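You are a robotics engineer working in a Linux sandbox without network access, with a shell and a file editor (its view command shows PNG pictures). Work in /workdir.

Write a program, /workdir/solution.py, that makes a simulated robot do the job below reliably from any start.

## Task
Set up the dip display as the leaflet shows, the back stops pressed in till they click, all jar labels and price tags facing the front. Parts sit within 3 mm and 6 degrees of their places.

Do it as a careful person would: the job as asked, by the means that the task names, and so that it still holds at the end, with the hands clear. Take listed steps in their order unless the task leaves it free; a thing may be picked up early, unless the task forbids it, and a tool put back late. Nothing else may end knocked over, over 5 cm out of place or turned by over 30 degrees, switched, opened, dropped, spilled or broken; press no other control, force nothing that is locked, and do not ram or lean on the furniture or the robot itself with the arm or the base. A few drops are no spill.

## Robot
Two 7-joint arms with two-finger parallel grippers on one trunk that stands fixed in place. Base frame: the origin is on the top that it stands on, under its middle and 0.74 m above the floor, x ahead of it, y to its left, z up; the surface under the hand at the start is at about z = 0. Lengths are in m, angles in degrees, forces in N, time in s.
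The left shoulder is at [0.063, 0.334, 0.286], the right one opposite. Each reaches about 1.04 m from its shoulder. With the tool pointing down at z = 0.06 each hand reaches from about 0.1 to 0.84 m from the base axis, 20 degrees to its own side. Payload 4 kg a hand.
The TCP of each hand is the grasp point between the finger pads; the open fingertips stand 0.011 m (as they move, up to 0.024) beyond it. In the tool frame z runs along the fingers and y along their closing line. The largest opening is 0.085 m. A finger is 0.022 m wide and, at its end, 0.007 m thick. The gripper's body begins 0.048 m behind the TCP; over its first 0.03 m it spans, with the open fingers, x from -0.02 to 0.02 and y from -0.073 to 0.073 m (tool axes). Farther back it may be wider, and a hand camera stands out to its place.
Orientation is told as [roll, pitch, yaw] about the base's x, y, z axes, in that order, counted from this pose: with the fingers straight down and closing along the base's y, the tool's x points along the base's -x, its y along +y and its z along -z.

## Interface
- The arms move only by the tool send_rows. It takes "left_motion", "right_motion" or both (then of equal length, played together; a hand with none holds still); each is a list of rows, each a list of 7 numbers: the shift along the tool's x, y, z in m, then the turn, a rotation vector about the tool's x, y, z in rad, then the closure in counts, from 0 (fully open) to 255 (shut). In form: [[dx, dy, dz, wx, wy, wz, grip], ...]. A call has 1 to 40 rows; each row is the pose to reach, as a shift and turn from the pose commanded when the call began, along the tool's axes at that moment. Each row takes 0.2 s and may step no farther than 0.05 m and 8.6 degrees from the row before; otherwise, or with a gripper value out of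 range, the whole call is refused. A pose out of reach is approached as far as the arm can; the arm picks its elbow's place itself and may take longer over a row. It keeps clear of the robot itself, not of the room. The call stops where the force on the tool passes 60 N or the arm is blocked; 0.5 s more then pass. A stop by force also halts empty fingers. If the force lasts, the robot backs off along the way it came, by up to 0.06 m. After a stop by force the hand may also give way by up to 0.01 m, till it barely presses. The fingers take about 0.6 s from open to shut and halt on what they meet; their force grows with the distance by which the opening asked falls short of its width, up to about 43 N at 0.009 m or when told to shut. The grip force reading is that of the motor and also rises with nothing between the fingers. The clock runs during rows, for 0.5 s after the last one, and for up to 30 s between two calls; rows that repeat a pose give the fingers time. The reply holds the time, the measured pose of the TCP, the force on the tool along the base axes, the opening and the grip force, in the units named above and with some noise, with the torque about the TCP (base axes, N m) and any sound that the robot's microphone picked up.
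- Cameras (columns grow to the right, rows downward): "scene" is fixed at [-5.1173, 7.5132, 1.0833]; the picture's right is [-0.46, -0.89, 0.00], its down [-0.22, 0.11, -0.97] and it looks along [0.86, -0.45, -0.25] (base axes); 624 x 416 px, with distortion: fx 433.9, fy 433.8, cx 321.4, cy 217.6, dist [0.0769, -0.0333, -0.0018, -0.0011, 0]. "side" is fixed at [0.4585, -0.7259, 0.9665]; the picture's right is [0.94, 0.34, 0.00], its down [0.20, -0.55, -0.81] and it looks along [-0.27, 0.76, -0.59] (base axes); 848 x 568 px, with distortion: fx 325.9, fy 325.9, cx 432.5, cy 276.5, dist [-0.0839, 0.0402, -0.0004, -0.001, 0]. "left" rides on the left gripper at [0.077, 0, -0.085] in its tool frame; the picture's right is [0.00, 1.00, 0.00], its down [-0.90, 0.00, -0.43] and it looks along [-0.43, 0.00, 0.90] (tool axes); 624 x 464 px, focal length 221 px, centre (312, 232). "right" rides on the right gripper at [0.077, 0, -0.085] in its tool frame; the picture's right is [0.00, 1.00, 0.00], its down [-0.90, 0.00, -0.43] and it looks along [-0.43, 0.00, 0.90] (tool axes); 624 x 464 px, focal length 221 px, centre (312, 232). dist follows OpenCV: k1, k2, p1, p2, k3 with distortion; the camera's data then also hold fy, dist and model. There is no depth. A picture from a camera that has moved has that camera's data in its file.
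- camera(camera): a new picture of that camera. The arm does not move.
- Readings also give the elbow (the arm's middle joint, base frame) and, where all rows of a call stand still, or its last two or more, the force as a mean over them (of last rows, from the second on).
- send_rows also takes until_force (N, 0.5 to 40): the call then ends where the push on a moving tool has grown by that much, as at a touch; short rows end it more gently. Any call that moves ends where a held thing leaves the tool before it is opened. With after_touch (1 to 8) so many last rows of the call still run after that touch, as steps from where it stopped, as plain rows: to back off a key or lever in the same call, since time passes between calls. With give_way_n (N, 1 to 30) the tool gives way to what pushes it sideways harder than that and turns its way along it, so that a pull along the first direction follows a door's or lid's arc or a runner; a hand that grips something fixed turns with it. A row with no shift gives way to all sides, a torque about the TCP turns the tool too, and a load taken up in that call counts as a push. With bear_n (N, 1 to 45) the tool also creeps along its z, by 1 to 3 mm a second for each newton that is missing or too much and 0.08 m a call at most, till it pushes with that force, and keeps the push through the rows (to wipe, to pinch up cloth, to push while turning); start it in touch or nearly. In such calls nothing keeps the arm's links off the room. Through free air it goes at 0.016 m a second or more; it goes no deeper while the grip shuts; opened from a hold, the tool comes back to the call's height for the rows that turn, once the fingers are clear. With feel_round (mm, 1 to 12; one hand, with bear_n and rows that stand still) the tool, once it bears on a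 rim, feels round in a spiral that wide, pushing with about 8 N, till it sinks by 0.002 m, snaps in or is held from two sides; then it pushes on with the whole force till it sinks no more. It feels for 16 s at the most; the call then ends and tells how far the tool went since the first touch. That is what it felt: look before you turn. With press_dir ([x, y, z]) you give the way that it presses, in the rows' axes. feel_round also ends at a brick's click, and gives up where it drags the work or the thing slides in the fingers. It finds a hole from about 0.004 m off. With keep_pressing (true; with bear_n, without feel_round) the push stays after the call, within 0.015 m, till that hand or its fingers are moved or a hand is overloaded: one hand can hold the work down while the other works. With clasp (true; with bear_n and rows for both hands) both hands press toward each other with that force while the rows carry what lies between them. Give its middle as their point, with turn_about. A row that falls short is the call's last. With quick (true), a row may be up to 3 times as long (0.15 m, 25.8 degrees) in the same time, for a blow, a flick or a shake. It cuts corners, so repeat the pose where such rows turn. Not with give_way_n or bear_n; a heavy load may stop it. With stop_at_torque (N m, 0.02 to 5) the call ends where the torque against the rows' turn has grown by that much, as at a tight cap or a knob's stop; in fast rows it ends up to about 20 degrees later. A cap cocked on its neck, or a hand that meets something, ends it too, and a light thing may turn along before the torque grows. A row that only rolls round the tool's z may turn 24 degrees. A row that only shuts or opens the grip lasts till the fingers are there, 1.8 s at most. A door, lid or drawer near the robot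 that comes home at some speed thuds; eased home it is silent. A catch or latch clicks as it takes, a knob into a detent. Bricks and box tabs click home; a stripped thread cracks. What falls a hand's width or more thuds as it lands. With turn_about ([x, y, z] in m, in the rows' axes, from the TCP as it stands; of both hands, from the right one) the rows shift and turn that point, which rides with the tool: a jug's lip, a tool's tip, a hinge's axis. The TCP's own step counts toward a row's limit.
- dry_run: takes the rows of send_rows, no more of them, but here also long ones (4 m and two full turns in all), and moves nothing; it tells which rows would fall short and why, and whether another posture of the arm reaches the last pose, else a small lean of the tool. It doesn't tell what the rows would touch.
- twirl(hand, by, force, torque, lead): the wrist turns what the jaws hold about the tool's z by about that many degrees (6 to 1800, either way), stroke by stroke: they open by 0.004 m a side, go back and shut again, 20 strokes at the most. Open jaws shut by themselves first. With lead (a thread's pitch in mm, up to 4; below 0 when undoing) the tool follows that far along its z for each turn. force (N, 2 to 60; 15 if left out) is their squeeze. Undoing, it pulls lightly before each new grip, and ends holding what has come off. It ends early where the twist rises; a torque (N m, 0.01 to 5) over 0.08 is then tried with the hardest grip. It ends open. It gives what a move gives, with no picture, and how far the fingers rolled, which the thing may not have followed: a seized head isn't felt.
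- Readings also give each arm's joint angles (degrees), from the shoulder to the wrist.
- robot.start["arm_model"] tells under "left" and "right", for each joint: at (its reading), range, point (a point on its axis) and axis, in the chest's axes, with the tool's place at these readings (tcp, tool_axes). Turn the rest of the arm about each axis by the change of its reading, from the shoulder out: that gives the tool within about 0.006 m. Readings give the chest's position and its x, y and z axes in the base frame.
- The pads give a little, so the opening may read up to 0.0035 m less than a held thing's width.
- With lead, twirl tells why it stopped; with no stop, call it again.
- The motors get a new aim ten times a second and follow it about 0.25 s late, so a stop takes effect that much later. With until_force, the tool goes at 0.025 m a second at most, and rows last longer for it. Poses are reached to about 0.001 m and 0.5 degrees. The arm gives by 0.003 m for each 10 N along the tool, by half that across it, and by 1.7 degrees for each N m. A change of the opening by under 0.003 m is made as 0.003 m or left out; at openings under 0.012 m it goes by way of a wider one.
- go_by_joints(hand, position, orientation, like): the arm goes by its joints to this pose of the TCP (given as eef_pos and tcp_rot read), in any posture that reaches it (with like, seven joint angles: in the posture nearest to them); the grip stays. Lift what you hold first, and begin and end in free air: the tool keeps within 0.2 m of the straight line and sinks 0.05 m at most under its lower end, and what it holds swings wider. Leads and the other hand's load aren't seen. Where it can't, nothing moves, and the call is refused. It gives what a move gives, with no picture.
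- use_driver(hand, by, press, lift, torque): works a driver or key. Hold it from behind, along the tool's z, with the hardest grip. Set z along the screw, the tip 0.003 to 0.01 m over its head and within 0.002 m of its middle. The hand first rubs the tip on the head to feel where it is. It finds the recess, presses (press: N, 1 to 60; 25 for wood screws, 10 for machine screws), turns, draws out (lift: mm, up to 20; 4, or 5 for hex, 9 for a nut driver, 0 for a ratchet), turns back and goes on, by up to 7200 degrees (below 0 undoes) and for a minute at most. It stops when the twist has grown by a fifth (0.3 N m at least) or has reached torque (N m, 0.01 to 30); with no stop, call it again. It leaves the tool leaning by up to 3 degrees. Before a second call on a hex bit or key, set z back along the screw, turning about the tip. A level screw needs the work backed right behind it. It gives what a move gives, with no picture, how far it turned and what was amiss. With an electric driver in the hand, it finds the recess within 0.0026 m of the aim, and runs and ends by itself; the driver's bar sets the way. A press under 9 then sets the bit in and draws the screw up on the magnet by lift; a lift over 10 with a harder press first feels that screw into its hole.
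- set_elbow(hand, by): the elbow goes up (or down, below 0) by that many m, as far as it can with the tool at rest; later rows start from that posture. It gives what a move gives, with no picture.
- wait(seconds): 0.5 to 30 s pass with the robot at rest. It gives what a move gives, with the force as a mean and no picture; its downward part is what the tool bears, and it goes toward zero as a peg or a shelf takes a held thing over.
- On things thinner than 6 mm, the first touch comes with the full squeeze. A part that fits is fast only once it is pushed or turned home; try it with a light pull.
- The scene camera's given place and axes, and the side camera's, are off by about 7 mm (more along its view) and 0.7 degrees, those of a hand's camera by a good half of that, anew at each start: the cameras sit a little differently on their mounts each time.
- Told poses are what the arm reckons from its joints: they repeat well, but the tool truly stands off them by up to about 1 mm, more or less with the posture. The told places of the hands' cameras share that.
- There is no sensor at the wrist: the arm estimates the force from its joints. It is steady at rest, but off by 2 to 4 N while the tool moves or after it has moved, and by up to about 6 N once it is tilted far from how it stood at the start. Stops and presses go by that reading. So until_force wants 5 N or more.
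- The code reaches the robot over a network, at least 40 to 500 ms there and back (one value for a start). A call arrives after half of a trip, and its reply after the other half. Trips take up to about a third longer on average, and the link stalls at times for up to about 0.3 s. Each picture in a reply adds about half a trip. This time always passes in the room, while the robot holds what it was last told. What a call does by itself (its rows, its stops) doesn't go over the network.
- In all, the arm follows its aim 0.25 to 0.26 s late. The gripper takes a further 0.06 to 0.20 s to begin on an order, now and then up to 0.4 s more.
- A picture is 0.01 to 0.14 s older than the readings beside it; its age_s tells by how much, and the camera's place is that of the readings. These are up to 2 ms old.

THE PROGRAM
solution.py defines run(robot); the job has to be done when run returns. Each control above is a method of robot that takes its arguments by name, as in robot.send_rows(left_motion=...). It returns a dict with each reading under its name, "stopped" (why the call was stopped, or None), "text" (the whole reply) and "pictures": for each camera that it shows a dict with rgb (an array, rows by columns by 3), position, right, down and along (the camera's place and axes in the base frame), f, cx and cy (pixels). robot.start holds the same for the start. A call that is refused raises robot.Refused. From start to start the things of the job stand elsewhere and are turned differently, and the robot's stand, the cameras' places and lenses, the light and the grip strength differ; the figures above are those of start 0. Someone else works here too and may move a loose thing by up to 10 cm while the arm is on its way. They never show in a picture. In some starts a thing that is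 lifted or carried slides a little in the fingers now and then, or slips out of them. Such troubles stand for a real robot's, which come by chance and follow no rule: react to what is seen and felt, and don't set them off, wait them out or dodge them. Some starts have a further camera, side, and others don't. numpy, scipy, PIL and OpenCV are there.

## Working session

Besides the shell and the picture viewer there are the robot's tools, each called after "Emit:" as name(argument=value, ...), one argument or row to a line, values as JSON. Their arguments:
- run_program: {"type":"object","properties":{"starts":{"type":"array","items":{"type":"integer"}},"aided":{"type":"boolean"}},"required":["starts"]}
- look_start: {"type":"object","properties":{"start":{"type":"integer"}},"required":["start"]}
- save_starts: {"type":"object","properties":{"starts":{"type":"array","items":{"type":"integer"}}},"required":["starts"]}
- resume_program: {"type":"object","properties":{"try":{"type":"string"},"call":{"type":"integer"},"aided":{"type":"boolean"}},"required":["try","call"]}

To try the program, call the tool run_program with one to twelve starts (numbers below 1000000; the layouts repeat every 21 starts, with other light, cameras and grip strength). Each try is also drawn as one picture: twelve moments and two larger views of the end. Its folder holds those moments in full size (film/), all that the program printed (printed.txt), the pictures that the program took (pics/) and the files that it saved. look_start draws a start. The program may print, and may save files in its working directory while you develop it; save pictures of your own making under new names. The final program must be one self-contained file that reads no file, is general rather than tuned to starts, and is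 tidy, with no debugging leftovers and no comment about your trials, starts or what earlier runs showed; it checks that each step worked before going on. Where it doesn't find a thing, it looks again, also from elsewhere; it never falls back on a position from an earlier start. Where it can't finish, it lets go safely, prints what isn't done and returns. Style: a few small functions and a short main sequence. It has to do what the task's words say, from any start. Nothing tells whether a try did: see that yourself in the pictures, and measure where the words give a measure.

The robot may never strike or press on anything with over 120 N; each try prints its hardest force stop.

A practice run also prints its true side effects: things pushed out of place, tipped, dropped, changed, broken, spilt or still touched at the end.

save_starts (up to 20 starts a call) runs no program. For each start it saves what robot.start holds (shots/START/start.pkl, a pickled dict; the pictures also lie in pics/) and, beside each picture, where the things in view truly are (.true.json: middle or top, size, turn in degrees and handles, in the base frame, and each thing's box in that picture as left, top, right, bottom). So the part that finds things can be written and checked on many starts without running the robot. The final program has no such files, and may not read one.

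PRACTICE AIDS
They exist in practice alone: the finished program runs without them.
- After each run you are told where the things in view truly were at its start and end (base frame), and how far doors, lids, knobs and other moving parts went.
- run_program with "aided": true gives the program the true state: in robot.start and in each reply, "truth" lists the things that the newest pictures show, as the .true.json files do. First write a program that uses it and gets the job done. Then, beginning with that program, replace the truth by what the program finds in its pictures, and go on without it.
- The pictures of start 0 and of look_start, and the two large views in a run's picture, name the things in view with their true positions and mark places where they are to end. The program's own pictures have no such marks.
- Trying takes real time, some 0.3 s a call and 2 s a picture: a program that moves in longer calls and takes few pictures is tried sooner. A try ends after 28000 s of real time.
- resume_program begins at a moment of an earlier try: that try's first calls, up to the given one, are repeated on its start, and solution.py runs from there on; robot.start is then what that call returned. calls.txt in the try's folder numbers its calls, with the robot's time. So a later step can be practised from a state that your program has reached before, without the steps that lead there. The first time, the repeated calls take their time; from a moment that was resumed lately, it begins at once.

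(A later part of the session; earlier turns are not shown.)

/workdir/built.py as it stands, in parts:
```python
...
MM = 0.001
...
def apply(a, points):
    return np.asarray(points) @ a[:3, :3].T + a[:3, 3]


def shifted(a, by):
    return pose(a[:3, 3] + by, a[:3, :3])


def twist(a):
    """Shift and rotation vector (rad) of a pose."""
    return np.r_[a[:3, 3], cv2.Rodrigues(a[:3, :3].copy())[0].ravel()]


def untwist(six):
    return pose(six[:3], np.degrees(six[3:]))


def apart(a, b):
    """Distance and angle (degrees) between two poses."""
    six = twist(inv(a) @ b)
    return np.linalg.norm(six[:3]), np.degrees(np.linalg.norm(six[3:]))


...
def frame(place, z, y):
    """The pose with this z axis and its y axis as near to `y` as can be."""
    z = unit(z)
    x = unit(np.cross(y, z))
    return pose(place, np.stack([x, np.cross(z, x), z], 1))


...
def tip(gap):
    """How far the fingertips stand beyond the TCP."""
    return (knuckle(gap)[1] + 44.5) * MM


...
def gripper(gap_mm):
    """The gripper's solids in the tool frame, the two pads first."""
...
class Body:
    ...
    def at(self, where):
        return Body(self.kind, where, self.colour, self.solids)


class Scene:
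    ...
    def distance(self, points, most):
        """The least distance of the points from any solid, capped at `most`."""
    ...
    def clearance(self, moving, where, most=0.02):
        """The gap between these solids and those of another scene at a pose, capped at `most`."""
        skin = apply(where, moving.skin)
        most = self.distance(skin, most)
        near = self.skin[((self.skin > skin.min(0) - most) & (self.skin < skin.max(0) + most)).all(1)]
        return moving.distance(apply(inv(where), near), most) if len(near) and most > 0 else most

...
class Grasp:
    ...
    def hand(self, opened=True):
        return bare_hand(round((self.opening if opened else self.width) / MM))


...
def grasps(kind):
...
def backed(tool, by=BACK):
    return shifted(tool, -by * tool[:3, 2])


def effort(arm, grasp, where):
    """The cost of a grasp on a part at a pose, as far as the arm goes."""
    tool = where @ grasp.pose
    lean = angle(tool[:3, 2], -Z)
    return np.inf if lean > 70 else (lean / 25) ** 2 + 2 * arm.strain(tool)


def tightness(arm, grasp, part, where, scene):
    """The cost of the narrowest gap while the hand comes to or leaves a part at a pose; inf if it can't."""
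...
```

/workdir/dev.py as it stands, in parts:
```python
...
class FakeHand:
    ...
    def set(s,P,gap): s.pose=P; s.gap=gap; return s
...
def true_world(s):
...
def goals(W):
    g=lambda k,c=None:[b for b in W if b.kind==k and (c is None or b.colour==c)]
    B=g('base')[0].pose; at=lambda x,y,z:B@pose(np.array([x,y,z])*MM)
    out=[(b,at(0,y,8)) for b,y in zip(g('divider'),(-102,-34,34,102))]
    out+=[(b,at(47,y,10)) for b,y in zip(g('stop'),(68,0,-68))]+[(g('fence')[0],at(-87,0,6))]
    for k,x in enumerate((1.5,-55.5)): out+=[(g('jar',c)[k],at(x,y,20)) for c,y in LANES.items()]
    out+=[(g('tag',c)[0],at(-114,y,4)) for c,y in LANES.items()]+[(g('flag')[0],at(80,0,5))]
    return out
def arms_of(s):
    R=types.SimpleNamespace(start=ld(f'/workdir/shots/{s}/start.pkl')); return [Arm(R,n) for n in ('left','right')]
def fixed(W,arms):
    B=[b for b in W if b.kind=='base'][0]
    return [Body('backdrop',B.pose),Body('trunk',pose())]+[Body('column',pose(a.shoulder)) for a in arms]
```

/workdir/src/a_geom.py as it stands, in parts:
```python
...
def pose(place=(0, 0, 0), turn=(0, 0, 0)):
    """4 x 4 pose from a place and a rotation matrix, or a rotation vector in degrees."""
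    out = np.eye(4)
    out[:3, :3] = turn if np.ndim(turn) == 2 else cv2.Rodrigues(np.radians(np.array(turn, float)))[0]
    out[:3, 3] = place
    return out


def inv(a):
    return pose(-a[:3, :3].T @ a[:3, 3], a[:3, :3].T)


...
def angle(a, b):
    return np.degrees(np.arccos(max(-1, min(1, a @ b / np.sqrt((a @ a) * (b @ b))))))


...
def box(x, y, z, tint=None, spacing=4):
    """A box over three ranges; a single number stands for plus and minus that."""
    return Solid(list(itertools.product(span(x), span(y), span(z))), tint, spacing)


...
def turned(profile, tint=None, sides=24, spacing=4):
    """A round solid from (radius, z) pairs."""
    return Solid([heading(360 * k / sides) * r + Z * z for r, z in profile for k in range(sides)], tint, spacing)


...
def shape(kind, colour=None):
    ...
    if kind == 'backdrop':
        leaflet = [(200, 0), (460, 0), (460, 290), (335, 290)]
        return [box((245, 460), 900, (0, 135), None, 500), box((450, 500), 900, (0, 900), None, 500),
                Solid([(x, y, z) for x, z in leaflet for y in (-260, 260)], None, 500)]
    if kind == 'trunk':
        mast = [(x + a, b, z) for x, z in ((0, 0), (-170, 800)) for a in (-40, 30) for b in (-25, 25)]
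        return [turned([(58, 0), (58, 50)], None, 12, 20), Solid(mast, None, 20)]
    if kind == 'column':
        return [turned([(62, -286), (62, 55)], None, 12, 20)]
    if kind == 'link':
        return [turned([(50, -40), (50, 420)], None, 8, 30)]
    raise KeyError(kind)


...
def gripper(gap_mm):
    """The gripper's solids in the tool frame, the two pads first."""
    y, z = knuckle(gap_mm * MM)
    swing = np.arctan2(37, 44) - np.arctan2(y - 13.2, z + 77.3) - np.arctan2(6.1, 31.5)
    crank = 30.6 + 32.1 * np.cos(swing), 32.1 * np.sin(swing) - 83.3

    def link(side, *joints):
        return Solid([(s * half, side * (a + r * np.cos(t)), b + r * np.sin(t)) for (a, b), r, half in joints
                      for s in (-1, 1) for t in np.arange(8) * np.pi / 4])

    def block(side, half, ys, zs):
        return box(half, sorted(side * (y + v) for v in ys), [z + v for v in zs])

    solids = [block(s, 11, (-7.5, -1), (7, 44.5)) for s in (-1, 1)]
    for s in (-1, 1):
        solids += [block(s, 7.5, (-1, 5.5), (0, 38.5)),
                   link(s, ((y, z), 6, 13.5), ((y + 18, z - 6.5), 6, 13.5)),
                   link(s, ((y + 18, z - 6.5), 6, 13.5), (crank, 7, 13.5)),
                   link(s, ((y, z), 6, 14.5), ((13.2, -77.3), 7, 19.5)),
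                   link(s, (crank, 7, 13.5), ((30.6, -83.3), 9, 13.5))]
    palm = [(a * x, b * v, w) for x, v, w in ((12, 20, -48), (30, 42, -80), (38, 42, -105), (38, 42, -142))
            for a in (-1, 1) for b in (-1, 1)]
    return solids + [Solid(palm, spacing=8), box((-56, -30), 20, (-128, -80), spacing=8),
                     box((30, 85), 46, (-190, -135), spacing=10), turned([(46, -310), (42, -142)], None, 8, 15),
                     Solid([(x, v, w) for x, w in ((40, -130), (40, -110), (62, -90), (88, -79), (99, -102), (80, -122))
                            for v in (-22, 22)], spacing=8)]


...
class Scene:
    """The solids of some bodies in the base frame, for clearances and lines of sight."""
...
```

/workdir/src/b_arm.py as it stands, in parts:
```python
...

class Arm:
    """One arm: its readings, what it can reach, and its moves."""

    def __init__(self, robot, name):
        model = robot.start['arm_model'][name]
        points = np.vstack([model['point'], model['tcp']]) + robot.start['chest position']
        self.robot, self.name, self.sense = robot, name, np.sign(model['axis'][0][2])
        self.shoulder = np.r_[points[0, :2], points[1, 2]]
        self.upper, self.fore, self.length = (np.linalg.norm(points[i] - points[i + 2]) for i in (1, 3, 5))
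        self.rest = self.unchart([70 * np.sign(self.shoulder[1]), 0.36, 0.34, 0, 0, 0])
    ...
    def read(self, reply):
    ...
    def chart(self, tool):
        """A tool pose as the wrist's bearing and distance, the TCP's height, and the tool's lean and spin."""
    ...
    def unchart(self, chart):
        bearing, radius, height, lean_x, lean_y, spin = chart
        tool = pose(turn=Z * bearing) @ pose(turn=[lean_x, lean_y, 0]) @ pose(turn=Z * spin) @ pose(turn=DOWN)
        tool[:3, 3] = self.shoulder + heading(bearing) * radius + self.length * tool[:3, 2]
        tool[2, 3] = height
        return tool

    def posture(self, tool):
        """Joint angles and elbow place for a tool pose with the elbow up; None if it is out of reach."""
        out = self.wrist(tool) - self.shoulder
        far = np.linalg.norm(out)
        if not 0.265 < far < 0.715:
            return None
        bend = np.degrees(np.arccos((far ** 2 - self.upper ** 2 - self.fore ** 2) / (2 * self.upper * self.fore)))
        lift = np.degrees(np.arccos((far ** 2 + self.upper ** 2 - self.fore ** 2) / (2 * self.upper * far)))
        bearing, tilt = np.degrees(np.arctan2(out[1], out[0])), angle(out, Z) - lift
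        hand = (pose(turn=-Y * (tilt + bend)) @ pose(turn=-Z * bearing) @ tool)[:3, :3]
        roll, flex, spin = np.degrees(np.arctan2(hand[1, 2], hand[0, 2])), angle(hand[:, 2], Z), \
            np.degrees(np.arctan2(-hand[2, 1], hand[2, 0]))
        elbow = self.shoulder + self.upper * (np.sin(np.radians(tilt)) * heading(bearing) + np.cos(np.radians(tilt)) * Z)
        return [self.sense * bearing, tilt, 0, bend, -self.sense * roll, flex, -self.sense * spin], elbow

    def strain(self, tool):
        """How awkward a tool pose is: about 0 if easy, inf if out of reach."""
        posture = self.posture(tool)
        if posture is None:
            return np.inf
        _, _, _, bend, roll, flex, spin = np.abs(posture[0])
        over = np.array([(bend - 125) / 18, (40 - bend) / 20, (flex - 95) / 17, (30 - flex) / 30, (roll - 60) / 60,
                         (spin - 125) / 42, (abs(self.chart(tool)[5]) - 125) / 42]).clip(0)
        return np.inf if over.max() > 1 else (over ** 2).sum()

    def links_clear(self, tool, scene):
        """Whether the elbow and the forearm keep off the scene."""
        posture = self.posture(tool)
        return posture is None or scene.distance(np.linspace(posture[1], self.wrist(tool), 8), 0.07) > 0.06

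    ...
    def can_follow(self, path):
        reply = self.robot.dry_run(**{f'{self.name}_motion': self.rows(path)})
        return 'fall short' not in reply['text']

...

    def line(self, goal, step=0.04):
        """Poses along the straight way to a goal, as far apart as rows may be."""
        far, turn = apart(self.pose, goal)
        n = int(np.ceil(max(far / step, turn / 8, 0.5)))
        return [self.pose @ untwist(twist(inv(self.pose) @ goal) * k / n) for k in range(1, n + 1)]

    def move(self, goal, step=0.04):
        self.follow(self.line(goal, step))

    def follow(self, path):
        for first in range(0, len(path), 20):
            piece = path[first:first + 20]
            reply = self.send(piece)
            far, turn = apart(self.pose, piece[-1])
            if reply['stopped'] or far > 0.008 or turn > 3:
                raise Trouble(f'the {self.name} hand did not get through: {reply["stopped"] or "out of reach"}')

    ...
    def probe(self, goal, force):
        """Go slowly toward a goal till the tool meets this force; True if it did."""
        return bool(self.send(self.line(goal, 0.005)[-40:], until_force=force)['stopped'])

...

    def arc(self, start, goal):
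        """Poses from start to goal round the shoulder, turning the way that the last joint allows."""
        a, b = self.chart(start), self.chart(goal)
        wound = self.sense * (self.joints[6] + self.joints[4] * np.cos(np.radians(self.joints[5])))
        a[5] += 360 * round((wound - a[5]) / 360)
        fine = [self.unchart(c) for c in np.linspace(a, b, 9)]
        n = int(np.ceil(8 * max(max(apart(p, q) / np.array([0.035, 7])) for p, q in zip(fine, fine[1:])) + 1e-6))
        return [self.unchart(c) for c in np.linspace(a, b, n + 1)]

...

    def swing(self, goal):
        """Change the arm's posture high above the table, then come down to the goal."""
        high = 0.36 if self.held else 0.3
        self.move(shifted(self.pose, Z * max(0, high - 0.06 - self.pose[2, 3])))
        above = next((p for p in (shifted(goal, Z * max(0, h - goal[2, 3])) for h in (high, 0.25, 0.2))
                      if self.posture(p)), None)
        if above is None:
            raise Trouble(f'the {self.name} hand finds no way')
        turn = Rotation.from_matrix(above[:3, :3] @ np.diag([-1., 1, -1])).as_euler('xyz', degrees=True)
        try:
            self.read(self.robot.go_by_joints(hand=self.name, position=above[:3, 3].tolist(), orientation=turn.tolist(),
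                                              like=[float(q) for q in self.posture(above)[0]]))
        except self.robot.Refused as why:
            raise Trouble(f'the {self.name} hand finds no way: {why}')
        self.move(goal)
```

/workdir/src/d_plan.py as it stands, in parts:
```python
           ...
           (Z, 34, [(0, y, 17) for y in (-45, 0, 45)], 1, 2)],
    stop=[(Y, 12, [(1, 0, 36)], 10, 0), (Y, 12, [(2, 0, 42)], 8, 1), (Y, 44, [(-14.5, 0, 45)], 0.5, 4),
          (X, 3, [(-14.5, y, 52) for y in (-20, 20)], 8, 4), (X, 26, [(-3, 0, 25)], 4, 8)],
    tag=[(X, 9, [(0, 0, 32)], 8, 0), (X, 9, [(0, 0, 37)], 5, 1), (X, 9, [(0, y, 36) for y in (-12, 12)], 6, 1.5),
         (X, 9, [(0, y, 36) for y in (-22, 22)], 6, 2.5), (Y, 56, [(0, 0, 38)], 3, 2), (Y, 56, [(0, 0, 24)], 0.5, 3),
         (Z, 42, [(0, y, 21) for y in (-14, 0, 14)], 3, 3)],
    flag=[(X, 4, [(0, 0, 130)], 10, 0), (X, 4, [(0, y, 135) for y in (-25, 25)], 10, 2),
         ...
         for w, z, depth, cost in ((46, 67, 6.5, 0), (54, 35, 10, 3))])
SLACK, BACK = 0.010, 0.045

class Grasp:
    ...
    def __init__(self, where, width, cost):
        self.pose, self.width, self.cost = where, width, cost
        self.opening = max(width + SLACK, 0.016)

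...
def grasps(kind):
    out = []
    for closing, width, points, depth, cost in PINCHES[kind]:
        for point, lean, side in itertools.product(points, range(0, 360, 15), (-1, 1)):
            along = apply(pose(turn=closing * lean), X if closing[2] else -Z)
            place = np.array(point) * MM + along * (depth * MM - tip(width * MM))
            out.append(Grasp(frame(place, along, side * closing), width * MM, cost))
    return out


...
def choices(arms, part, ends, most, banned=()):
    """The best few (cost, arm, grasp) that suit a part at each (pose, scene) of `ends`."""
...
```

```bash
cd /workdir && python - <<'EOF'
s=open('src/a_geom.py').read()
s=s.replace("turned([(62, -286), (62, 55)], None, 12, 20)","turned([(52, -286), (52, 55)], None, 24, 40)")
s=s.replace("box((30, 85), 46, (-190, -135), spacing=10), turned([(46, -310), (42, -142)], None, 8, 15)","box((30, 80), 42, (-185, -135), spacing=10), turned([(46, -310), (42, -142)], None, 8, 15)")
open('src/a_geom.py','w').write(s)
s=open('src/b_arm.py').read()
s=s.replace("if not 0.265 < far < 0.715","if not 0.255 < far < 0.72").replace("(bend - 125) / 18, (40 - bend) / 20","(bend - 125) / 18, (42 - bend) / 20")
open('src/b_arm.py','w').write(s)
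s=open('src/d_plan.py').read()
s=s.replace("""    stop=[(Y, 12, [(1, 0, 36)], 10, 0), (Y, 12, [(2, 0, 42)], 8, 1), (Y, 44, [(-14.5, 0, 45)], 0.5, 4),
          (X, 3, [(-14.5, y, 52) for y in (-20, 20)], 8, 4), (X, 26, [(-3, 0, 25)], 4, 8)],
    tag=[(X, 9, [(0, 0, 32)], 8, 0), (X, 9, [(0, 0, 37)], 5, 1), (X, 9, [(0, y, 36) for y in (-12, 12)], 6, 1.5),
         (X, 9, [(0, y, 36) for y in (-22, 22)], 6, 2.5), (Y, 56, [(0, 0, 38)], 3, 2), (Y, 56, [(0, 0, 24)], 0.5, 3),
""","""    stop=[(Y, 12, [(1, 0, 36)], 10, 0), (Y, 12, [(4, 0, 32), (2, 0, 42), (7, 0, 34)], 8, 1),
          (Y, 44, [(-14.5, 0, 45)], 0.5, 4), (X, 3, [(-14.5, y, 52) for y in (-20, 20)], 8, 4)],
    tag=[(X, 9, [(0, 0, 36)], 6, 0), (X, 9, [(0, y, 36) for y in (-12, 12)], 6, 0.7),
         (X, 9, [(0, y, 36) for y in (-22, 22)], 6, 1.5), (Y, 56, [(0, 0, 38)], 3, 2), (Y, 56, [(0, 0, 24)], 0.5, 3),
""")
s=s.replace("range(0, 360, 15), (-1, 1)","range(0, 360, 10), (-1, 1)")
s+='''

def releases(kind, goal):
    """Poses at which to let a part go. A tag may be tipped forward, for room beside the jars, and drop home."""
    if kind != 'tag':
        return [goal]
    mouth = pose(Z * 0.011)
    return [goal @ mouth @ pose(turn=-Y * tipped) @ inv(mouth) @ pose(Z * short)
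            for tipped, short in ((0, 0), (3, 0.003), (6, 0.005))]
'''
open('src/d_plan.py','w').write(s)
EOF
cat > t3.py <<'EOF'
from dev import *
import time
for s in map(int,sys.argv[1:]):
    W=true_world(s); arms=arms_of(s); W+=fixed(W,arms); t=time.time(); line=[]
    G=goals(W); steps=[G[:4],G[4:7],G[7:8],G[8:11],G[11:14],G[14:17],G[17:]]
    for st in steps:
      for b0,goal in sorted(st,key=lambda g:min(np.linalg.norm((g[1][:3,3]-a.shoulder)[:2]) for a in arms)):
        best=[]
        cand=[b for b in W if b.kind==b0.kind and b.colour==b0.colour and not b.seated]
        for b in cand:
          sc=Scene([o for o in W if o is not b])
          for k,rel in enumerate(releases(b.kind,goal)):
            best+=[(c+0.6*k,a,g,b,k) for c,a,g in choices(arms,b,[(b.pose,sc),(rel,sc)],1)]
        if best:
            cost,a,g,b,k=min(best,key=lambda c:c[0]); T=goal@g.pose
            line.append('%s:%s%.1f(w%d l%.0f%s)'%(b.kind[:1],a.name[0],cost,g.width*1000,angle(T[:3,2],-Z),' k%d'%k if k else ''))
        else:
            b=cand[0]; sc=Scene([o for o in W if o is not b])
            p=choices(arms,b,[(b.pose,sc)],1); q=sorted([(c+.6*k,a,g,k) for k,rel in enumerate(releases(b.kind,goal)) for c,a,g in choices(arms,b,[(rel,sc)],1)],key=lambda c:c[0])
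            line.append('%s:NONE[%s|%s]'%(b.kind[:3],p and '%s %.1f'%(p[0][1].name[0],p[0][0]),q and '%s %.1f w%d l%.0f k%d'%(q[0][1].name[0],q[0][0],q[0][2].width*1000,angle(q[0][2].pose[:3,2],-Z),q[0][3])))
        b.pose=goal; b.seated=True
    print(s,'%.0fs'%(time.time()-t),' '.join(line),flush=True)
EOF
export OMP_NUM_THREADS=1; (python t3.py 0 2 5 7 12 13 > o1.txt &  python t3.py 1 10 14 18 15 16 > o2.txt; wait); cat o1.txt o2.txt | sed 's/j:[^ ]* l[0-9]*) //g'
```

```text
0 10s d:r0.0(w4 l0) d:r0.3(w4 l10) d:l1.1(w4 l10) d:l1.2(w4 l10) s:l0.2(w12 l0) s:l0.0(w12 l0) s:l5.6(w3 l10) f:l2.9(w4 l10) t:r2.8(w9 l10 k2) t:l3.0(w9 l10 k2) t:l2.8(w9 l0 k2) f:l0.0(w4 l0)
2 8s d:l1.0(w4 l10) d:l0.7(w4 l10) d:l0.4(w4 l10) d:l0.4(w4 l10) s:r0.2(w12 l0) s:l0.3(w12 l10) s:l6.2(w3 l10) f:l5.2(w4 l0) t:r3.3(w56 l0) t:r4.6(w9 l0 k2) t:r3.8(w9 l20 k1) f:l0.0(w4 l0)
5 10s d:l1.9(w4 l20) d:l1.8(w4 l20) d:l1.5(w4 l20) d:l1.3(w4 l20) s:r0.0(w12 l0) s:r0.3(w12 l0) s:r5.6(w3 l10) f:l5.7(w4 l20) tag:NONE[r 0.0|[]] tag:NONE[l 0.0|r 3.4 w9 l20 k1] tag:NONE[l 0.3|r 2.1 w9 l10 k2] f:l0.2(w4 l0)
7 7s d:r0.5(w4 l10) d:r0.3(w4 l10) d:r0.0(w4 l0) d:r0.0(w4 l0) s:r1.7(w12 l10) s:r2.2(w12 l10) sto:NONE[[]|l 0.0 w12 l0 k0] f:r2.3(w4 l0) tag:NONE[l 1.4|l 2.0 w56 l0 k0] t:l3.1(w9 l10 k2) t:l2.2(w9 l0 k2) f:r0.1(w4 l0)
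12 7s d:l0.0(w4 l0) d:l0.3(w4 l0) d:r0.4(w4 l10) d:r0.2(w4 l0) s:r0.7(w12 l10) s:r2.0(w12 l10) s:r8.1(w3 l10) f:r3.5(w4 l10) tag:NONE[r 0.7|l 2.0 w56 l0 k0] tag:NONE[r 1.1|l 2.1 w9 l10 k2] tag:NONE[r 1.6|l 2.1 w9 l10 k2] f:r0.0(w4 l0)
13 10s d:l1.9(w4 l20) d:l1.8(w4 l20) d:l1.6(w4 l20) d:l1.5(w4 l20) s:r0.0(w12 l0) s:r0.5(w12 l10) s:r6.0(w3 l10) f:l6.1(w4 l20) tag:NONE[r 0.0|[]] tag:NONE[l 0.0|r 3.2 w9 l20 k1] tag:NONE[l 0.3|r 2.1 w9 l10 k2] f:l0.2(w4 l0)
1 8s d:l0.4(w4 l10) d:l0.0(w4 l0) d:l0.1(w4 l0) d:l0.6(w4 l0) s:r2.7(w12 l10) s:r5.2(w12 l30) sto:NONE[r 5.9|l 0.0 w12 l0 k0] f:l3.8(w4 l10) jar:NONE[r 0.0|l 0.0 w46 l0 k0] tag:NONE[r 0.8|[]] tag:NONE[r 1.1|l 3.3 w9 l20 k1] tag:NONE[r 1.6|l 2.1 w9 l10 k2] f:r0.2(w4 l0)
10 7s d:l0.4(w4 l10) d:l0.0(w4 l0) d:l0.0(w4 l0) d:l0.2(w4 l0) s:r1.1(w12 l10) s:r1.6(w12 l10) s:r7.3(w3 l0) f:l3.6(w4 l0) tag:NONE[r 0.9|[]] tag:NONE[r 1.3|l 3.4 w9 l20 k1] tag:NONE[l 1.5|l 2.1 w9 l10 k2] f:r0.2(w4 l0)
14 7s d:l0.5(w4 l10) d:l0.0(w4 l0) d:l0.2(w4 l0) d:l0.3(w4 l10) s:r7.4(w12 l40) sto:NONE[r 6.8|l 0.0 w12 l0 k0] sto:NONE[r 6.3|l 0.0 w12 l0 k0] f:l4.4(w4 l10) tag:NONE[r 0.7|[]] tag:NONE[r 1.0|l 3.3 w9 l20 k1] tag:NONE[r 1.6|l 2.1 w9 l10 k2] f:r0.2(w4 l0)
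18 7s d:l0.4(w4 l10) d:l0.0(w4 l0) d:l0.0(w4 l0) d:l0.2(w4 l0) s:r2.7(w12 l10) s:r4.8(w12 l30) sto:NONE[r 6.1|l 0.0 w12 l0 k0] f:l3.8(w4 l10) tag:NONE[r 0.9|[]] tag:NONE[r 1.3|l 3.3 w9 l20 k1] tag:NONE[r 1.8|l 2.1 w9 l10 k2] f:r0.2(w4 l0)
15 8s d:l0.0(w4 l0) d:l0.2(w4 l0) d:r0.4(w4 l10) d:r0.2(w4 l0) s:r1.3(w12 l10) s:r3.4(w12 l20) sto:NONE[r 5.7|l 0.0 w12 l0 k0] f:l3.0(w4 l10) tag:NONE[r 1.0|l 2.0 w56 l0 k0] tag:NONE[r 1.4|l 2.1 w9 l10 k2] tag:NONE[r 1.8|l 2.1 w9 l10 k2] f:r0.0(w4 l0)
16 11s d:l1.9(w4 l20) d:l1.9(w4 l20) d:l1.6(w4 l20) d:l1.5(w4 l20) s:r0.0(w12 l0) s:r0.1(w12 l0) s:r5.5(w3 l10) f:l5.7(w4 l20) tag:NONE[r 0.0|[]] tag:NONE[l 0.0|r 3.3 w9 l20 k1] t:r4.3(w9 l0 k2) f:l0.2(w4 l0)
```

```bash
cd /workdir && cat > t4.py <<'EOF'
from dev import *
def dense(gap):
    out=[]
    for s in gripper(gap):
        c=s.corners; h=ConvexHull(c); w=np.random.default_rng(0).dirichlet([.3,.3,.3],12)
        out+= [s.points,c]+[w@c[t] for t in h.simplices]
    return np.vstack(out)
def jd(P,cx,cy):
    r=np.hypot(P[:,0]-cx,P[:,1]-cy); z=P[:,2]-20
    def bx(R,z1): return np.hypot(np.maximum(r-R,0),np.maximum(z-z1,0))+np.minimum(np.maximum(r-R,z-z1),0)
    return min(bx(27,56).min(),bx(23,74).min())
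D=dense(13); D9=dense(9)
mouth=pose(Z*0.011)
for tipped,short,zt in ((0,0.006,35),(4,.005,32),(6,0.005,32),(8,.006,32),(10,.007,32),(8,.006,36)):
  print('tipped',tipped,short,zt)
  G=pose([-.114,0,.004])@mouth@pose(turn=-Y*tipped)@inv(mouth)@pose(Z*short)
  for lean in (20,30,35,40,45,50,60,70):
    line=[]
    for off in (0,8,14,18,22,26):
        a=apply(pose(turn=-X*lean),-Z)
        T=G@frame(np.array([0,off,zt])*MM-a*tip(0.009),a,X)
        if T[1,0]<0: T=T@pose(turn=Z*180)
        P=apply(T,D)*1000
        col=(np.hypot(P[:,0]+180,P[:,1]+12)+np.maximum(P[:,2]-340,0)).min()-52
        P=P[P[:,2]<125]
        line.append('%5.1f/%5.1f'%(min(jd(P,-55.5,y) for y in (0,68,136)),col))
    print('%3d'%lean,'  '.join(line))
EOF
python t4.py
```

```text
tipped 0 0.006 35
 20  -0.5/-24.9    1.7/-17.7    3.0/-12.4    1.6/ -8.8   -1.1/ -5.2   -1.6/ -1.7
 30   1.6/-15.2   -1.9/ -8.8   -3.8/ -4.0   -4.9/ -0.8   -5.2/  2.5   -6.3/  5.9
 35  -1.7/-11.6   -5.1/ -5.5   -6.7/ -0.7   -8.0/  1.9   -8.6/  4.0   -8.5/  6.4
 40  -6.1/ -8.5   -7.6/ -2.4  -10.1/  0.4  -10.1/  2.3  -10.1/  4.5   -8.5/  6.9
 45  -9.8/ -5.7  -12.2/ -1.8  -12.2/  0.8  -11.7/  2.8  -10.4/  5.0   -8.0/  7.4
 50 -14.2/ -4.0  -15.0/ -1.5  -12.5/  1.2  -10.8/  3.2   -8.9/  5.5   -8.5/  7.9
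 60 -17.8/ -3.6  -15.3/ -0.8  -12.5/  2.0  -11.4/  4.1  -10.1/  6.5   -8.5/  9.0
 70 -19.7/ -3.1  -15.6/ -0.1  -12.9/  2.8  -11.1/  5.1  -10.5/  7.5  -13.8/ 10.0
tipped 4 0.005 32
 20   3.2/-27.7    5.6/-20.7    5.3/-15.3    3.2/-13.6    0.8/-12.1    0.5/-10.2
 30   4.1/-18.5    0.3/-11.9   -2.5/ -6.9   -2.9/ -3.5   -3.3/ -0.0   -4.0/  3.2
 35  -0.8/-14.8   -3.8/ -8.5   -4.6/ -3.4   -5.8/ -0.1   -6.1/  2.1   -5.5/  4.5
 40  -4.8/-11.7   -6.9/ -5.1   -8.2/ -1.8   -8.2/  0.3   -7.2/  2.5   -5.8/  5.0
 45  -8.7/ -8.5  -10.3/ -4.0  -10.2/ -1.4   -8.5/  0.7   -6.3/  3.0   -4.6/  5.5
 50 -12.8/ -6.4  -12.6/ -3.7   -9.5/ -1.0   -9.2/  1.2   -6.6/  3.5   -5.6/  6.0
 60 -15.1/ -5.9  -12.2/ -3.0  -10.6/ -0.1   -8.9/  2.1   -6.7/  4.6   -6.9/  7.1
 70 -17.9/ -5.4  -13.6/ -2.2  -10.4/  0.8   -8.9/  3.1   -9.8/  5.6  -12.1/  8.3
tipped 6 0.005 32
 20   6.1/-30.1    8.4/-22.6    7.7/-19.6    5.6/-18.2    3.5/-16.5    2.2/-14.4
 30   6.3/-19.9    1.8/-13.3   -0.2/ -9.0   -1.5/ -6.1   -1.5/ -3.1   -1.5/  0.1
 35   0.7/-16.3   -2.2/ -9.8   -2.3/ -4.6   -3.3/ -1.1   -3.6/  1.1   -3.0/  3.6
 40  -3.0/-13.1   -5.4/ -6.3   -6.0/ -2.8   -5.9/ -0.7   -5.3/  1.6   -3.5/  4.1
 45  -6.7/ -9.8   -8.5/ -5.1   -7.9/ -2.4   -6.5/ -0.3   -4.1/  2.1   -3.0/  4.6
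 50 -10.6/ -7.5  -10.5/ -4.8   -7.9/ -2.0   -7.1/  0.2   -4.9/  2.6   -3.7/  5.1
 60 -13.4/ -7.0  -10.4/ -4.0   -9.1/ -1.1   -7.4/  1.2   -5.3/  3.6   -5.7/  6.3
 70 -16.6/ -6.5  -12.2/ -3.3   -9.2/ -0.1   -7.3/  2.2   -8.5/  4.7  -11.2/  7.4
tipped 8 0.006 32
 20   9.7/-31.6   11.6/-26.5   10.9/-24.4    8.7/-22.8    6.9/-20.8    5.7/-18.4
 30   9.2/-21.6    5.1/-16.8    2.5/-12.5    1.2/ -9.4    0.8/ -6.1    0.8/ -2.8
 35   3.9/-17.8    0.2/-11.1    0.1/ -5.7   -0.6/ -2.2   -0.9/  0.1   -0.4/  2.6
 40  -0.8/-14.4   -3.0/ -7.5   -3.3/ -3.9   -3.2/ -1.8   -2.8/  0.6   -1.2/  3.1
 45  -4.4/-11.0   -5.9/ -6.3   -5.4/ -3.5   -4.2/ -1.3   -2.0/  1.1   -0.5/  3.6
 50  -8.1/ -8.8   -8.1/ -5.9   -5.4/ -3.1   -4.8/ -0.8   -2.8/  1.6   -1.2/  4.2
 60 -11.6/ -8.3   -8.2/ -5.2   -7.1/ -2.2   -5.4/  0.2   -3.8/  2.7   -4.5/  5.3
 70 -14.9/ -7.7  -10.8/ -4.4   -7.8/ -1.2   -5.5/  1.2   -6.7/  3.8  -10.2/  6.5
tipped 10 0.007 32
 20  13.1/-35.1   14.9/-31.6   14.0/-29.1   12.0/-27.2   10.4/-24.8    9.3/-22.1
 30  12.3/-25.8    8.4/-20.3    5.9/-15.6    4.7/-12.3    4.2/ -8.8    4.0/ -5.3
 35   7.2/-19.2    3.7/-12.2    2.5/ -6.7    2.2/ -3.3    2.0/ -0.9    2.4/  1.6
 40   1.8/-15.7   -0.4/ -8.5   -0.7/ -5.0   -0.7/ -2.9   -0.1/ -0.5    1.5/  2.1
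 45  -1.9/-12.2   -3.2/ -7.5   -2.9/ -4.6   -1.8/ -2.4    0.2/  0.0    1.9/  2.6
 50  -5.6/-10.0   -5.5/ -7.1   -3.2/ -4.2   -2.2/ -1.9   -0.4/  0.6    0.9/  3.2
 60  -9.7/ -9.5   -6.1/ -6.4   -5.1/ -3.3   -3.8/ -0.9   -2.0/  1.7   -3.2/  4.4
 70 -12.6/ -8.9   -9.4/ -5.5   -6.2/ -2.3   -4.1/  0.2   -5.7/  2.8   -9.1/  5.6
tipped 8 0.006 36
 20  11.7/-31.8   13.4/-27.0   13.2/-24.9   11.3/-23.3    9.4/-21.2    8.0/-18.8
 30  11.9/-22.1    7.6/-17.2    5.5/-12.8    4.0/ -9.7    3.0/ -6.4    2.6/ -3.1
 35   6.7/-18.1    3.4/-11.3    1.3/ -6.0    0.9/ -2.7    0.9/ -0.3    0.9/  2.2
 40   1.6/-14.7   -0.3/ -7.7   -0.6/ -4.4   -0.9/ -2.2   -0.5/  0.1   -0.2/  2.7
 45  -2.3/-11.3   -3.8/ -6.8   -3.8/ -4.0   -3.1/ -1.8   -1.5/  0.6    0.3/  3.2
 50  -5.9/ -9.3   -6.6/ -6.4   -5.0/ -3.5   -2.6/ -1.3   -1.4/  1.1    0.2/  3.8
 60 -11.2/ -8.8   -7.0/ -5.7   -5.4/ -2.6   -4.6/ -0.3   -2.7/  2.2   -2.9/  4.9
 70 -12.4/ -8.2  -10.4/ -4.9   -7.3/ -1.7   -5.1/  0.8   -6.5/  3.4   -9.9/  6.1
```

```bash
cd /workdir && cat > t6.py <<'EOF'
exec(open('t4.py').read().split('D=dense')[0])
D=dense(61)
for short,za,depth in ((0,38,3),(0.005,36,3),(0.005,39,2)):
  print('short',short,za,depth)
  G=pose([-.114,0,.004+short])
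  for lean in (15,20,25,30,35,40,45,50):
    line=[]
    for off in (3,0,-3,-6,-8):
        a=apply(pose(turn=Y*lean),-Z); side=np.cross(a,Y); side*=np.sign(side[0])
        T=G@frame(np.array([0,0,za])*MM+side*off*MM+a*(depth*MM-tip(0.056)),a,Y)
        if T[0,0]<0: T=T@pose(turn=Z*180)
        P=apply(T,D)*1000
        col=(np.hypot(P[:,0]+180,P[:,1]+12)+np.maximum(P[:,2]-340,0)).min()-52
        P=P[P[:,2]<125]
        line.append('%5.1f/%5.1f'%(min(jd(P,-55.5,y) for y in (0,68,136)),col))
    print('%3d'%lean,'  '.join(line))
EOF
python t6.py
```

```text
short 0 38 3
 15   4.7/-11.8    7.6/-14.7   10.6/-17.6   13.6/-20.5   15.6/-22.4
 20   0.1/ -2.4    2.9/ -5.2    5.7/ -8.0    8.5/-10.8   10.5/-12.7
 25  -4.0/  7.2   -1.4/  4.5    0.9/  1.8    3.2/ -1.0    5.1/ -2.8
 30  -7.8/  9.0   -5.3/  6.5   -2.8/  4.1   -1.1/  1.6    0.2/  0.0
 35 -11.2/  9.2   -8.9/  6.9   -6.6/  4.6   -4.6/  2.2   -3.5/  0.7
 40 -14.2/  9.5  -12.3/  7.3  -10.4/  5.1   -8.5/  3.0   -7.2/  1.5
 45 -18.7/  9.8  -16.6/  7.8  -14.5/  5.8  -12.4/  3.8  -11.0/  2.5
 50 -21.6/ 10.2  -19.3/  8.4  -18.2/  6.6  -16.7/  4.7  -15.4/  3.5
short 0.005 36 3
 15   5.7/-11.8    8.6/-14.7   11.5/-17.6   14.5/-20.5   16.5/-22.4
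 20   0.8/ -2.4    3.6/ -5.2    6.5/ -8.0    9.5/-10.8   11.4/-12.7
 25  -3.0/  7.2   -0.9/  4.5    1.3/  1.8    4.3/ -1.0    6.3/ -2.8
 30  -6.7/  9.0   -4.4/  6.5   -2.8/  4.1   -0.3/  1.6    1.4/  0.0
 35 -10.0/  9.2   -8.1/  6.9   -6.4/  4.6   -4.2/  2.2   -2.6/  0.7
 40 -14.1/  9.5  -12.1/  7.3  -10.0/  5.1   -7.8/  3.0   -6.3/  1.5
 45 -16.5/  9.8  -14.8/  7.8  -12.9/  5.8  -11.0/  3.8   -9.7/  2.5
 50 -19.2/ 10.2  -18.5/  8.4  -16.2/  6.6  -14.1/  4.7  -12.7/  3.5
short 0.005 39 2
 15   6.5/-11.6    9.4/-14.5   12.4/-17.3   15.4/-20.2   17.3/-22.1
 20   1.8/ -2.1    4.6/ -4.9    7.6/ -7.7   10.5/-10.5   12.5/-12.4
 25  -2.0/  7.6    0.0/  4.9    2.8/  2.2    5.7/ -0.5    7.6/ -2.3
 30  -5.6/  9.5   -3.7/  7.0   -1.2/  4.5    1.3/  2.1    3.1/  0.5
 35  -9.3/  9.8   -7.1/  7.4   -4.8/  5.1   -2.4/  2.8   -0.8/  1.2
 40 -12.2/ 10.1  -10.1/  7.9   -8.0/  5.8   -5.8/  3.6   -4.3/  2.1
 45 -15.2/ 10.5  -13.5/  8.5  -11.4/  6.5   -9.3/  4.5   -7.9/  3.1
 50 -18.3/ 11.0  -17.3/  9.1  -15.2/  7.3  -12.9/  5.5  -11.8/  4.2
```

```bash
cd /workdir && python - <<'EOF'
s=open('src/b_arm.py').read()
a=s.index("    def arc(self"); b=s.index("    def swing(self")
s=s[:a]+'''    def arc(self, start, goal, bulge):
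        """Poses from start to goal round the shoulder, turning the way that the last joint allows."""
        a, b = self.chart(start), self.chart(goal)
        wound = self.sense * (self.joints[6] + self.joints[4] * np.cos(np.radians(self.joints[5])))
        a[5] += 360 * round((wound - a[5]) / 360)

        def poses(n):
            return [self.unchart(a + (b - a) * t + np.eye(6)[1] * bulge * 4 * t * (1 - t))
                    for t in np.linspace(0, 1, n + 1)]

        longest = max(max(apart(p, q) / np.array([0.035, 7])) for p, q in itertools.pairwise(poses(8)))
        return poses(int(8 * longest) + 1)

    def travel(self, goal, things, robot):
        """Rise, cross over at the least height that clears the things and the robot, and come down to the goal."""
        load = self.load()
        near = min(robot.clearance(load, p, 0.01) for p in (self.pose, goal)) - 0.004
        if apart(self.pose, goal)[0] < 0.012 and apart(self.pose, goal)[1] < 5:
            return self.move(goal)
        for bulge in (0, -0.07, 0.07):
            for height in min(self.pose[2, 3], goal[2, 3]) + np.r_[0:0.2:0.02, 0.2:0.31:0.05]:
                start, end = (shifted(p, Z * max(0, height - p[2, 3])) for p in (self.pose, goal))
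                path = self.arc(start, end, bulge)
                if all(things.clearance(load, p) > 0.015 and robot.clearance(load, p, 0.01) > near
                       and self.links_clear(p, things) for p in path):
                    if self.can_follow(path[::len(path) // 30 + 1] + [end, goal]):
                        for leg in (self.line(start, self.pose), path[1:], self.line(goal, end)):
                            self.follow(leg)
                        return None
                    break
        return self.swing(goal)

'''+s[b:]
s=s.replace('''    def line(self, goal, step=0.04):
        """Poses along the straight way to a goal, as far apart as rows may be."""
        far, turn = apart(self.pose, goal)
        n = int(np.ceil(max(far / step, turn / 8, 0.5)))
        return [self.pose @ untwist(twist(inv(self.pose) @ goal) * k / n) for k in range(1, n + 1)]

    def move(self, goal, step=0.04):
        self.follow(self.line(goal, step))
''','''    def move(self, goal, step=0.04):
        self.follow(line(self.pose, goal, step))
''')
s=s.replace("self.line(start, self.pose), path[1:], self.line(goal, end)","line(self.pose, start), path[1:], line(end, goal)")
s=s.replace("self.line(goal, 0.005)[-40:]","line(self.pose, goal, 0.005)")
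s=s.replace('''class Arm:
''','''def line(start, goal, step=0.04):
    """Poses along the straight way to a goal, as far apart as rows may be."""
    far, turn = apart(start, goal)
    n = int(np.ceil(max(far / step, turn / 8) - 1e-6))
    return [start @ untwist(twist(inv(start) @ goal) * k / n) for k in range(1, n + 1)]


class Arm:
''')
s=s.replace("if not 0.255 < far < 0.72","if not 0.25 < far < 0.72").replace("(bend - 125) / 18,","(bend - 125) / 18.7,")
open('src/b_arm.py','w').write(s)
s=open('src/d_plan.py').read()
s=s.replace("(Y, 44, [(-14.5, 0, 45)], 0.5, 4), (X, 3, [(-14.5, y, 52) for y in (-20, 20)], 8, 4)]","(Y, 44, [(-14.5, 0, 45), (-14.5, 0, 57)], 0.5, 4), (X, 3, [(-14.5, y, 52) for y in (-20, 20)], 8, 3)]")
s=s.replace("(Y, 56, [(0, 0, 38)], 3, 2), (Y, 56, [(0, 0, 24)], 0.5, 3),","(Y, 56, [(0, 0, 38), (-3, 0, 40)], 2, 1.5), (Y, 56, [(0, 0, 24)], 0.5, 3),")
s=s.replace("range(0, 360, 10), (-1, 1)","range(0, 360, 5 if kind == 'tag' else 10), (-1, 1)")
s=s.replace("max(width + SLACK, 0.016)","width + (0.006 if width > 0.055 else 0.010 if width > 0.005 else 0.012)").replace("SLACK, BACK = 0.010, 0.045","BACK = 0.045")
s=s.replace("((0, 0), (3, 0.003), (6, 0.005))","((0, 0), (0, 0.005), (3, 0.003), (6, 0.005))")
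s+='''

def stands(part, room):
    """Poses at which a part can be left for a new grip: free holes for a stop, the bare table for a jar or a tag."""
    others = [b for b in room.things + room.frame if b is not part and b.kind != 'table']
    if part.kind == 'stop':
        holes = [goal for kind, _, goal in room.goals() if kind == 'stop'] + room.homes['stop']
        return [h for h in holes if all(apart(h, b.pose)[0] > 0.02 for b in room.things if b.kind == 'stop')]
    scene = Scene(others)
    spots = [np.array([x, y, 0]) for x in np.arange(0.16, 0.46, 0.04) for y in np.arange(-0.28, 0.29, 0.04)]
    room_round = [scene.distance(np.array([spot + Z * z for z in (0.005, 0.06)]), 0.11) for spot in spots]
    best = []
    for k in np.argsort([abs(spot[1]) / 10 - free for spot, free in zip(spots, room_round)]):
        if room_round[k] > 0.05 and all(np.linalg.norm(spots[k] - other) > 0.1 for other in best):
            best.append(spots[k])
    yaws = dict(tag=(0, -60, 60), jar=(0, 120, -120)).get(part.kind, ())
    return [pose(spot, Z * yaw) for spot in best[:3] for yaw in yaws]


def next_move(room, parts, goal):
    """The best (part, arm, grasp, pose to leave it at) toward a goal: there at once, or by way of a stand."""
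    def hop(part, start, ends):
        scene = room.scene(part)
        options = [(cost + 0.4 * k, part, arm, grasp, end) for k, end in enumerate(ends)
                   for cost, arm, grasp in choices(room.arms, part, [(start, scene), (end, scene)], 1, room.banned)]
        return min(options, key=lambda o: o[0], default=(np.inf,))

    best = min((hop(part, part.pose, releases(part.kind, goal)) for part in parts), key=lambda o: o[0])
    for part in parts if best[0] > 9 else ():
        for stand in stands(part, room):
            first = hop(part, part.pose, [stand])
            if first[0] + 3 < best[0]:
                cost = first[0] + hop(part, stand, releases(part.kind, goal))[0] + 3
                best = (cost, *first[1:]) if cost < best[0] else best
    return best
'''
open('src/d_plan.py','w').write(s)
EOF
cat >> dev.py <<'EOF'
class FakeRoom:
    def __init__(s,k):
        s.things=true_world(k); s.arms=arms_of(k); f=fixed(s.things,s.arms); s.things.append(f[0]); s.frame=f[1:]; s.banned=set()
        s.homes={'stop':[b.pose for b in s.things if b.kind=='stop']}; s.G=[(b.kind,b.colour,g) for b,g in goals(s.things)]
    def goals(s): return s.G
    def scene(s,part=None): return Scene([b for b in s.things+s.frame if b is not part])
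EOF
cat > t3.py <<'EOF'
from dev import *
import time
for s in map(int,sys.argv[1:]):
    R=FakeRoom(s); t=time.time(); line=[]
    G=R.goals(); steps=[G[:4],G[4:7],G[7:8],G[8:11],G[11:14],G[14:17],G[17:]]
    for st in steps:
      for kind,colour,goal in sorted(st,key=lambda g:min(np.linalg.norm((g[2][:3,3]-a.shoulder)[:2]) for a in R.arms)):
        for hop in range(3):
            cand=[b for b in R.things if b.kind==kind and b.colour==colour and not b.seated]
            m=next_move(R,cand,goal)
            if m[0]==np.inf: line.append(kind+':NONE'); b=cand[0]; break
            cost,b,a,g,end=m; b.pose=end; d,k=apart(end,goal)
            if cost>3 or d>.02: line.append('%s:%s%.1f(w%d l%.0f%s)'%(b.kind[:3],a.name[0],cost,g.width*1000,angle((end@g.pose)[:3,2],-Z),' >%.2f,%.2f'%tuple(end[:2,3]) if d>.02 else ' k%.0f'%k if d>0 else ''))
            if d<.02: break
        b.pose=goal; b.seated=True
    print(s,'%.0fs'%(time.time()-t),' '.join(line),flush=True)
EOF
export OMP_NUM_THREADS=1; (python t3.py 0 2 5 7 12 13 3 9 > o1.txt &  python t3.py 1 10 14 18 15 16 > o2.txt; wait); cat o1.txt o2.txt
```

```text
0 13s sto:l4.6(w3 l10)
2 13s sto:l5.1(w3 l10) fen:l5.0(w4 l0) tag:r3.2(w9 l8 k6) tag:r3.8(w9 l21 k6)
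5 15s sto:r4.6(w3 l10) fen:l5.6(w4 l20) tag:r4.8(w56 l25 k0) tag:r3.1(w56 l10) tag:r4.5(w56 l10)
7 21s stop:NONE tag:l6.8(w9 l25 >0.40,-0.28) tag:l3.1(w9 l12 k6)
12 25s sto:r7.0(w3 l10) fen:r3.5(w4 l10) tag:r5.2(w9 l0 >0.44,0.16) tag:r5.7(w56 l25 k0) tag:r5.8(w56 l25 k0)
13 39s sto:r4.9(w3 l10) fen:l6.0(w4 l20) tag:r4.8(w56 l25 k0) tag:r3.5(w56 l10) tag:l5.3(w9 l0 >0.32,0.00)
3 11s div:l3.0(w4 l20) sto:l5.1(w3 l10) fen:l3.5(w4 l10) tag:r4.2(w9 l8 k6) tag:l4.2(w56 l5)
9 12s sto:r5.2(w3 l10) fen:l3.5(w4 l10) tag:r3.3(w9 l21 k6)
1 89s sto:r5.1(w12 l30) sto:r20.6(w44 l60 >0.14,-0.55) fen:l3.7(w4 l10) jar:r3.0(w46 l0 >0.40,0.12) jar:r3.1(w46 l20) tag:r8.2(w9 l0 >0.36,0.24) tag:l4.5(w56 l25 k0) tag:r6.8(w9 l10 >0.36,0.24) tag:r7.7(w9 l20 >0.40,0.12)
10 52s sto:r6.2(w3 l0) fen:l3.6(w4 l0) tag:r8.5(w9 l0 >0.36,0.28) tag:l4.6(w56 l25 k0) tag:r7.0(w9 l10 >0.36,0.28) tag:l6.6(w9 l25 k0)
14 82s sto:r5.8(w12 l30) sto:r15.9(w3 l20 >0.10,-0.55) sto:r5.8(w12 l30) sto:r24.4(w44 l60 >0.10,-0.55) sto:r5.8(w12 l30) fen:l4.3(w4 l10) tag:r8.1(w9 l0 >0.36,0.24) tag:l4.5(w56 l25 k0) tag:r6.7(w9 l10 >0.36,0.24) tag:r7.4(w9 l20 >0.40,0.08)
18 77s sto:r4.8(w12 l30) sto:r20.6(w44 l60 >0.13,-0.55) fen:l3.7(w4 l10) tag:r8.4(w9 l0 >0.36,0.28) tag:l4.5(w56 l25 k0) tag:r7.0(w9 l10 >0.36,0.28) tag:r8.1(w9 l25 >0.36,0.28)
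15 23s sto:r3.3(w12 l20) sto:r7.9(w3 l10) tag:r5.4(w9 l0 >0.40,0.00) tag:r6.2(w56 l25 k0) tag:r7.4(w56 l24 k6)
16 15s sto:r4.5(w3 l10) fen:l5.6(w4 l20) tag:r4.9(w56 l25 k0) tag:r3.9(w56 l5)
```

```bash
cd /workdir && cat > t7.py <<'EOF'
from dev import *
def why(R,arm,g,part,where):
    sc=R.scene(part); tool=where@g.pose; out=[]
    for b in R.things+R.frame:
        if b is part: continue
        S=Scene([b]); c=min(S.clearance(g.hand(),p,0.005) for p in [backed(tool,by) for by in (0,.015,.03,.045)]+[shifted(backed(tool),Z*.04)])
        if c<0.005: out.append('%s %.1f'%(b,c*1000))
    return out,'self %.1f'%(Scene([part.at(where)]).clearance(g.hand(),tool,.005)*1000)
for s in (7,1,14):
  R=FakeRoom(s); part=[b for b in R.things if b.kind=='stop'][2]; arm=R.arms[1]
  R.things=[b for b in R.things if b.kind!='stop' or b is part]
  L=sorted([(g.cost+effort(arm,g,part.pose),i) for i,g in enumerate(grasps('stop'))])
  n=0
  for c,i in L:
    g=grasps('stop')[i]
    if c==np.inf or n>9: break
    w=why(R,arm,g,part,part.pose)
    if float(w[1].split()[1])<1: continue
    n+=1; print(s,'%.1f w%d'%(c,g.width*1000),'z',g.pose[:3,2].round(2),'x',g.pose[:3,0].round(1),'at',(g.pose[:3,3]*1000).round(),w,tightness(arm,g,part,part.pose,R.scene(part)))
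R=FakeRoom(7); part=[b for b in R.things if b.kind=='fence'][0]; goal=R.G[7][2]
for b,g in goals(R.things[:-1])[:7]: b.pose=g
for g in grasps('fence')[:2]: print(why(R,R.arms[1],g,part,part.pose),why(R,R.arms[1],g,part,goal))
EOF
python t7.py
```

```text
7 0.6 w12 z [-0.17  0.   -0.98] x [ 1.   0.  -0.2] at [ 4.  0. 50.] (['flag -1.8'], 'self 1.5') inf
7 1.5 w12 z [-0.17  0.   -0.98] x [ 1.   0.  -0.2] at [10.  0. 50.] (['flag -1.8'], 'self 5.0') inf
7 1.6 w12 z [-0.17  0.   -0.98] x [ 1.   0.  -0.2] at [ 5.  0. 58.] (['flag -1.8'], 'self 2.8') inf
7 1.6 w12 z [-0.17  0.   -0.98] x [ 1.   0.  -0.2] at [ 7.  0. 48.] (['flag -1.8'], 'self 4.5') inf
7 1.6 w12 z [-0.34  0.   -0.94] x [ 0.9  0.  -0.3] at [13.  0. 50.] (['flag -1.8'], 'self 5.0') inf
7 1.6 w12 z [-0.34  0.   -0.94] x [ 0.9  0.  -0.3] at [ 8.  0. 58.] (['flag -1.8'], 'self 2.0') inf
7 1.6 w12 z [-0.34  0.   -0.94] x [ 0.9  0.  -0.3] at [10.  0. 48.] (['flag -1.8'], 'self 4.0') inf
7 2.1 w12 z [ 0.  0. -1.] x [ 1. -0.  0.] at [ 1.  0. 51.] (['flag -1.8'], 'self 2.7') inf
7 2.4 w12 z [-0.5   0.   -0.87] x [ 0.9  0.  -0.5] at [12.  0. 46.] (['flag -1.8', 'yellow jar 2.1'], 'self 3.6') inf
7 2.4 w12 z [-0.5   0.   -0.87] x [ 0.9  0.  -0.5] at [10.  0. 56.] (['flag -1.8'], 'self 1.6') inf
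1 0.2 w12 z [-0.17  0.   -0.98] x [ 1.   0.  -0.2] at [ 4.  0. 50.] (['flag -1.8'], 'self 1.5') inf
1 0.3 w12 z [-0.17  0.   -0.98] x [-1.   0.   0.2] at [ 4.  0. 50.] (['flag -1.8'], 'self 1.5') inf
1 0.4 w12 z [ 0.  0. -1.] x [ 1. -0.  0.] at [ 1.  0. 51.] (['flag -1.8'], 'self 2.7') inf
1 0.4 w12 z [ 0.  0. -1.] x [-1.  0.  0.] at [ 1.  0. 51.] (['flag -1.8'], 'self 2.7') inf
1 1.2 w12 z [-0.17  0.   -0.98] x [ 1.   0.  -0.2] at [ 5.  0. 58.] (['flag -1.8'], 'self 2.8') inf
1 1.2 w12 z [-0.17  0.   -0.98] x [ 1.   0.  -0.2] at [10.  0. 50.] (['flag -1.8'], 'self 5.0') inf
1 1.2 w12 z [-0.17  0.   -0.98] x [-1.   0.   0.2] at [ 5.  0. 58.] (['flag -1.8'], 'self 2.8') inf
1 1.2 w12 z [-0.17  0.   -0.98] x [ 1.   0.  -0.2] at [ 7.  0. 48.] (['flag -1.8'], 'self 4.5') inf
1 1.3 w12 z [-0.17  0.   -0.98] x [-1.   0.   0.2] at [10.  0. 50.] (['flag -1.8'], 'self 5.0') inf
1 1.3 w12 z [-0.17  0.   -0.98] x [-1.   0.   0.2] at [ 7.  0. 48.] (['flag -1.8'], 'self 4.5') inf
14 0.7 w12 z [ 0.  0. -1.] x [ 1. -0.  0.] at [ 1.  0. 51.] (['flag -1.8'], 'self 2.7') inf
14 0.7 w12 z [ 0.  0. -1.] x [-1.  0.  0.] at [ 1.  0. 51.] (['flag -1.8'], 'self 2.7') inf
14 0.9 w12 z [-0.17  0.   -0.98] x [ 1.   0.  -0.2] at [ 4.  0. 50.] (['flag -1.8'], 'self 1.5') inf
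14 0.9 w12 z [-0.17  0.   -0.98] x [-1.   0.   0.2] at [ 4.  0. 50.] (['flag -1.8'], 'self 1.5') inf
14 1.6 w12 z [ 0.  0. -1.] x [ 1. -0.  0.] at [ 2.  0. 59.] (['flag -1.8'], 'self 4.0') inf
14 1.6 w12 z [ 0.  0. -1.] x [-1.  0.  0.] at [ 2.  0. 59.] (['flag -1.8'], 'self 4.0') inf
14 1.7 w12 z [ 0.  0. -1.] x [ 1. -0.  0.] at [ 7.  0. 51.] (['flag -1.8'], 'self 5.0') inf
14 1.7 w12 z [ 0.  0. -1.] x [-1.  0.  0.] at [ 7.  0. 51.] (['flag -1.8'], 'self 5.0') inf
14 1.7 w12 z [ 0.  0. -1.] x [ 1. -0.  0.] at [ 4.  0. 49.] (['flag -1.8'], 'self 2.5') inf
14 1.7 w12 z [ 0.  0. -1.] x [-1.  0.  0.] at [ 4.  0. 49.] (['flag -1.8'], 'self 2.5') inf
(['rack 2.9'], 'self 5.0') (['base 2.9'], 'self 5.0')
(['rack 2.9'], 'self 5.0') (['base 2.9'], 'self 5.0')
```

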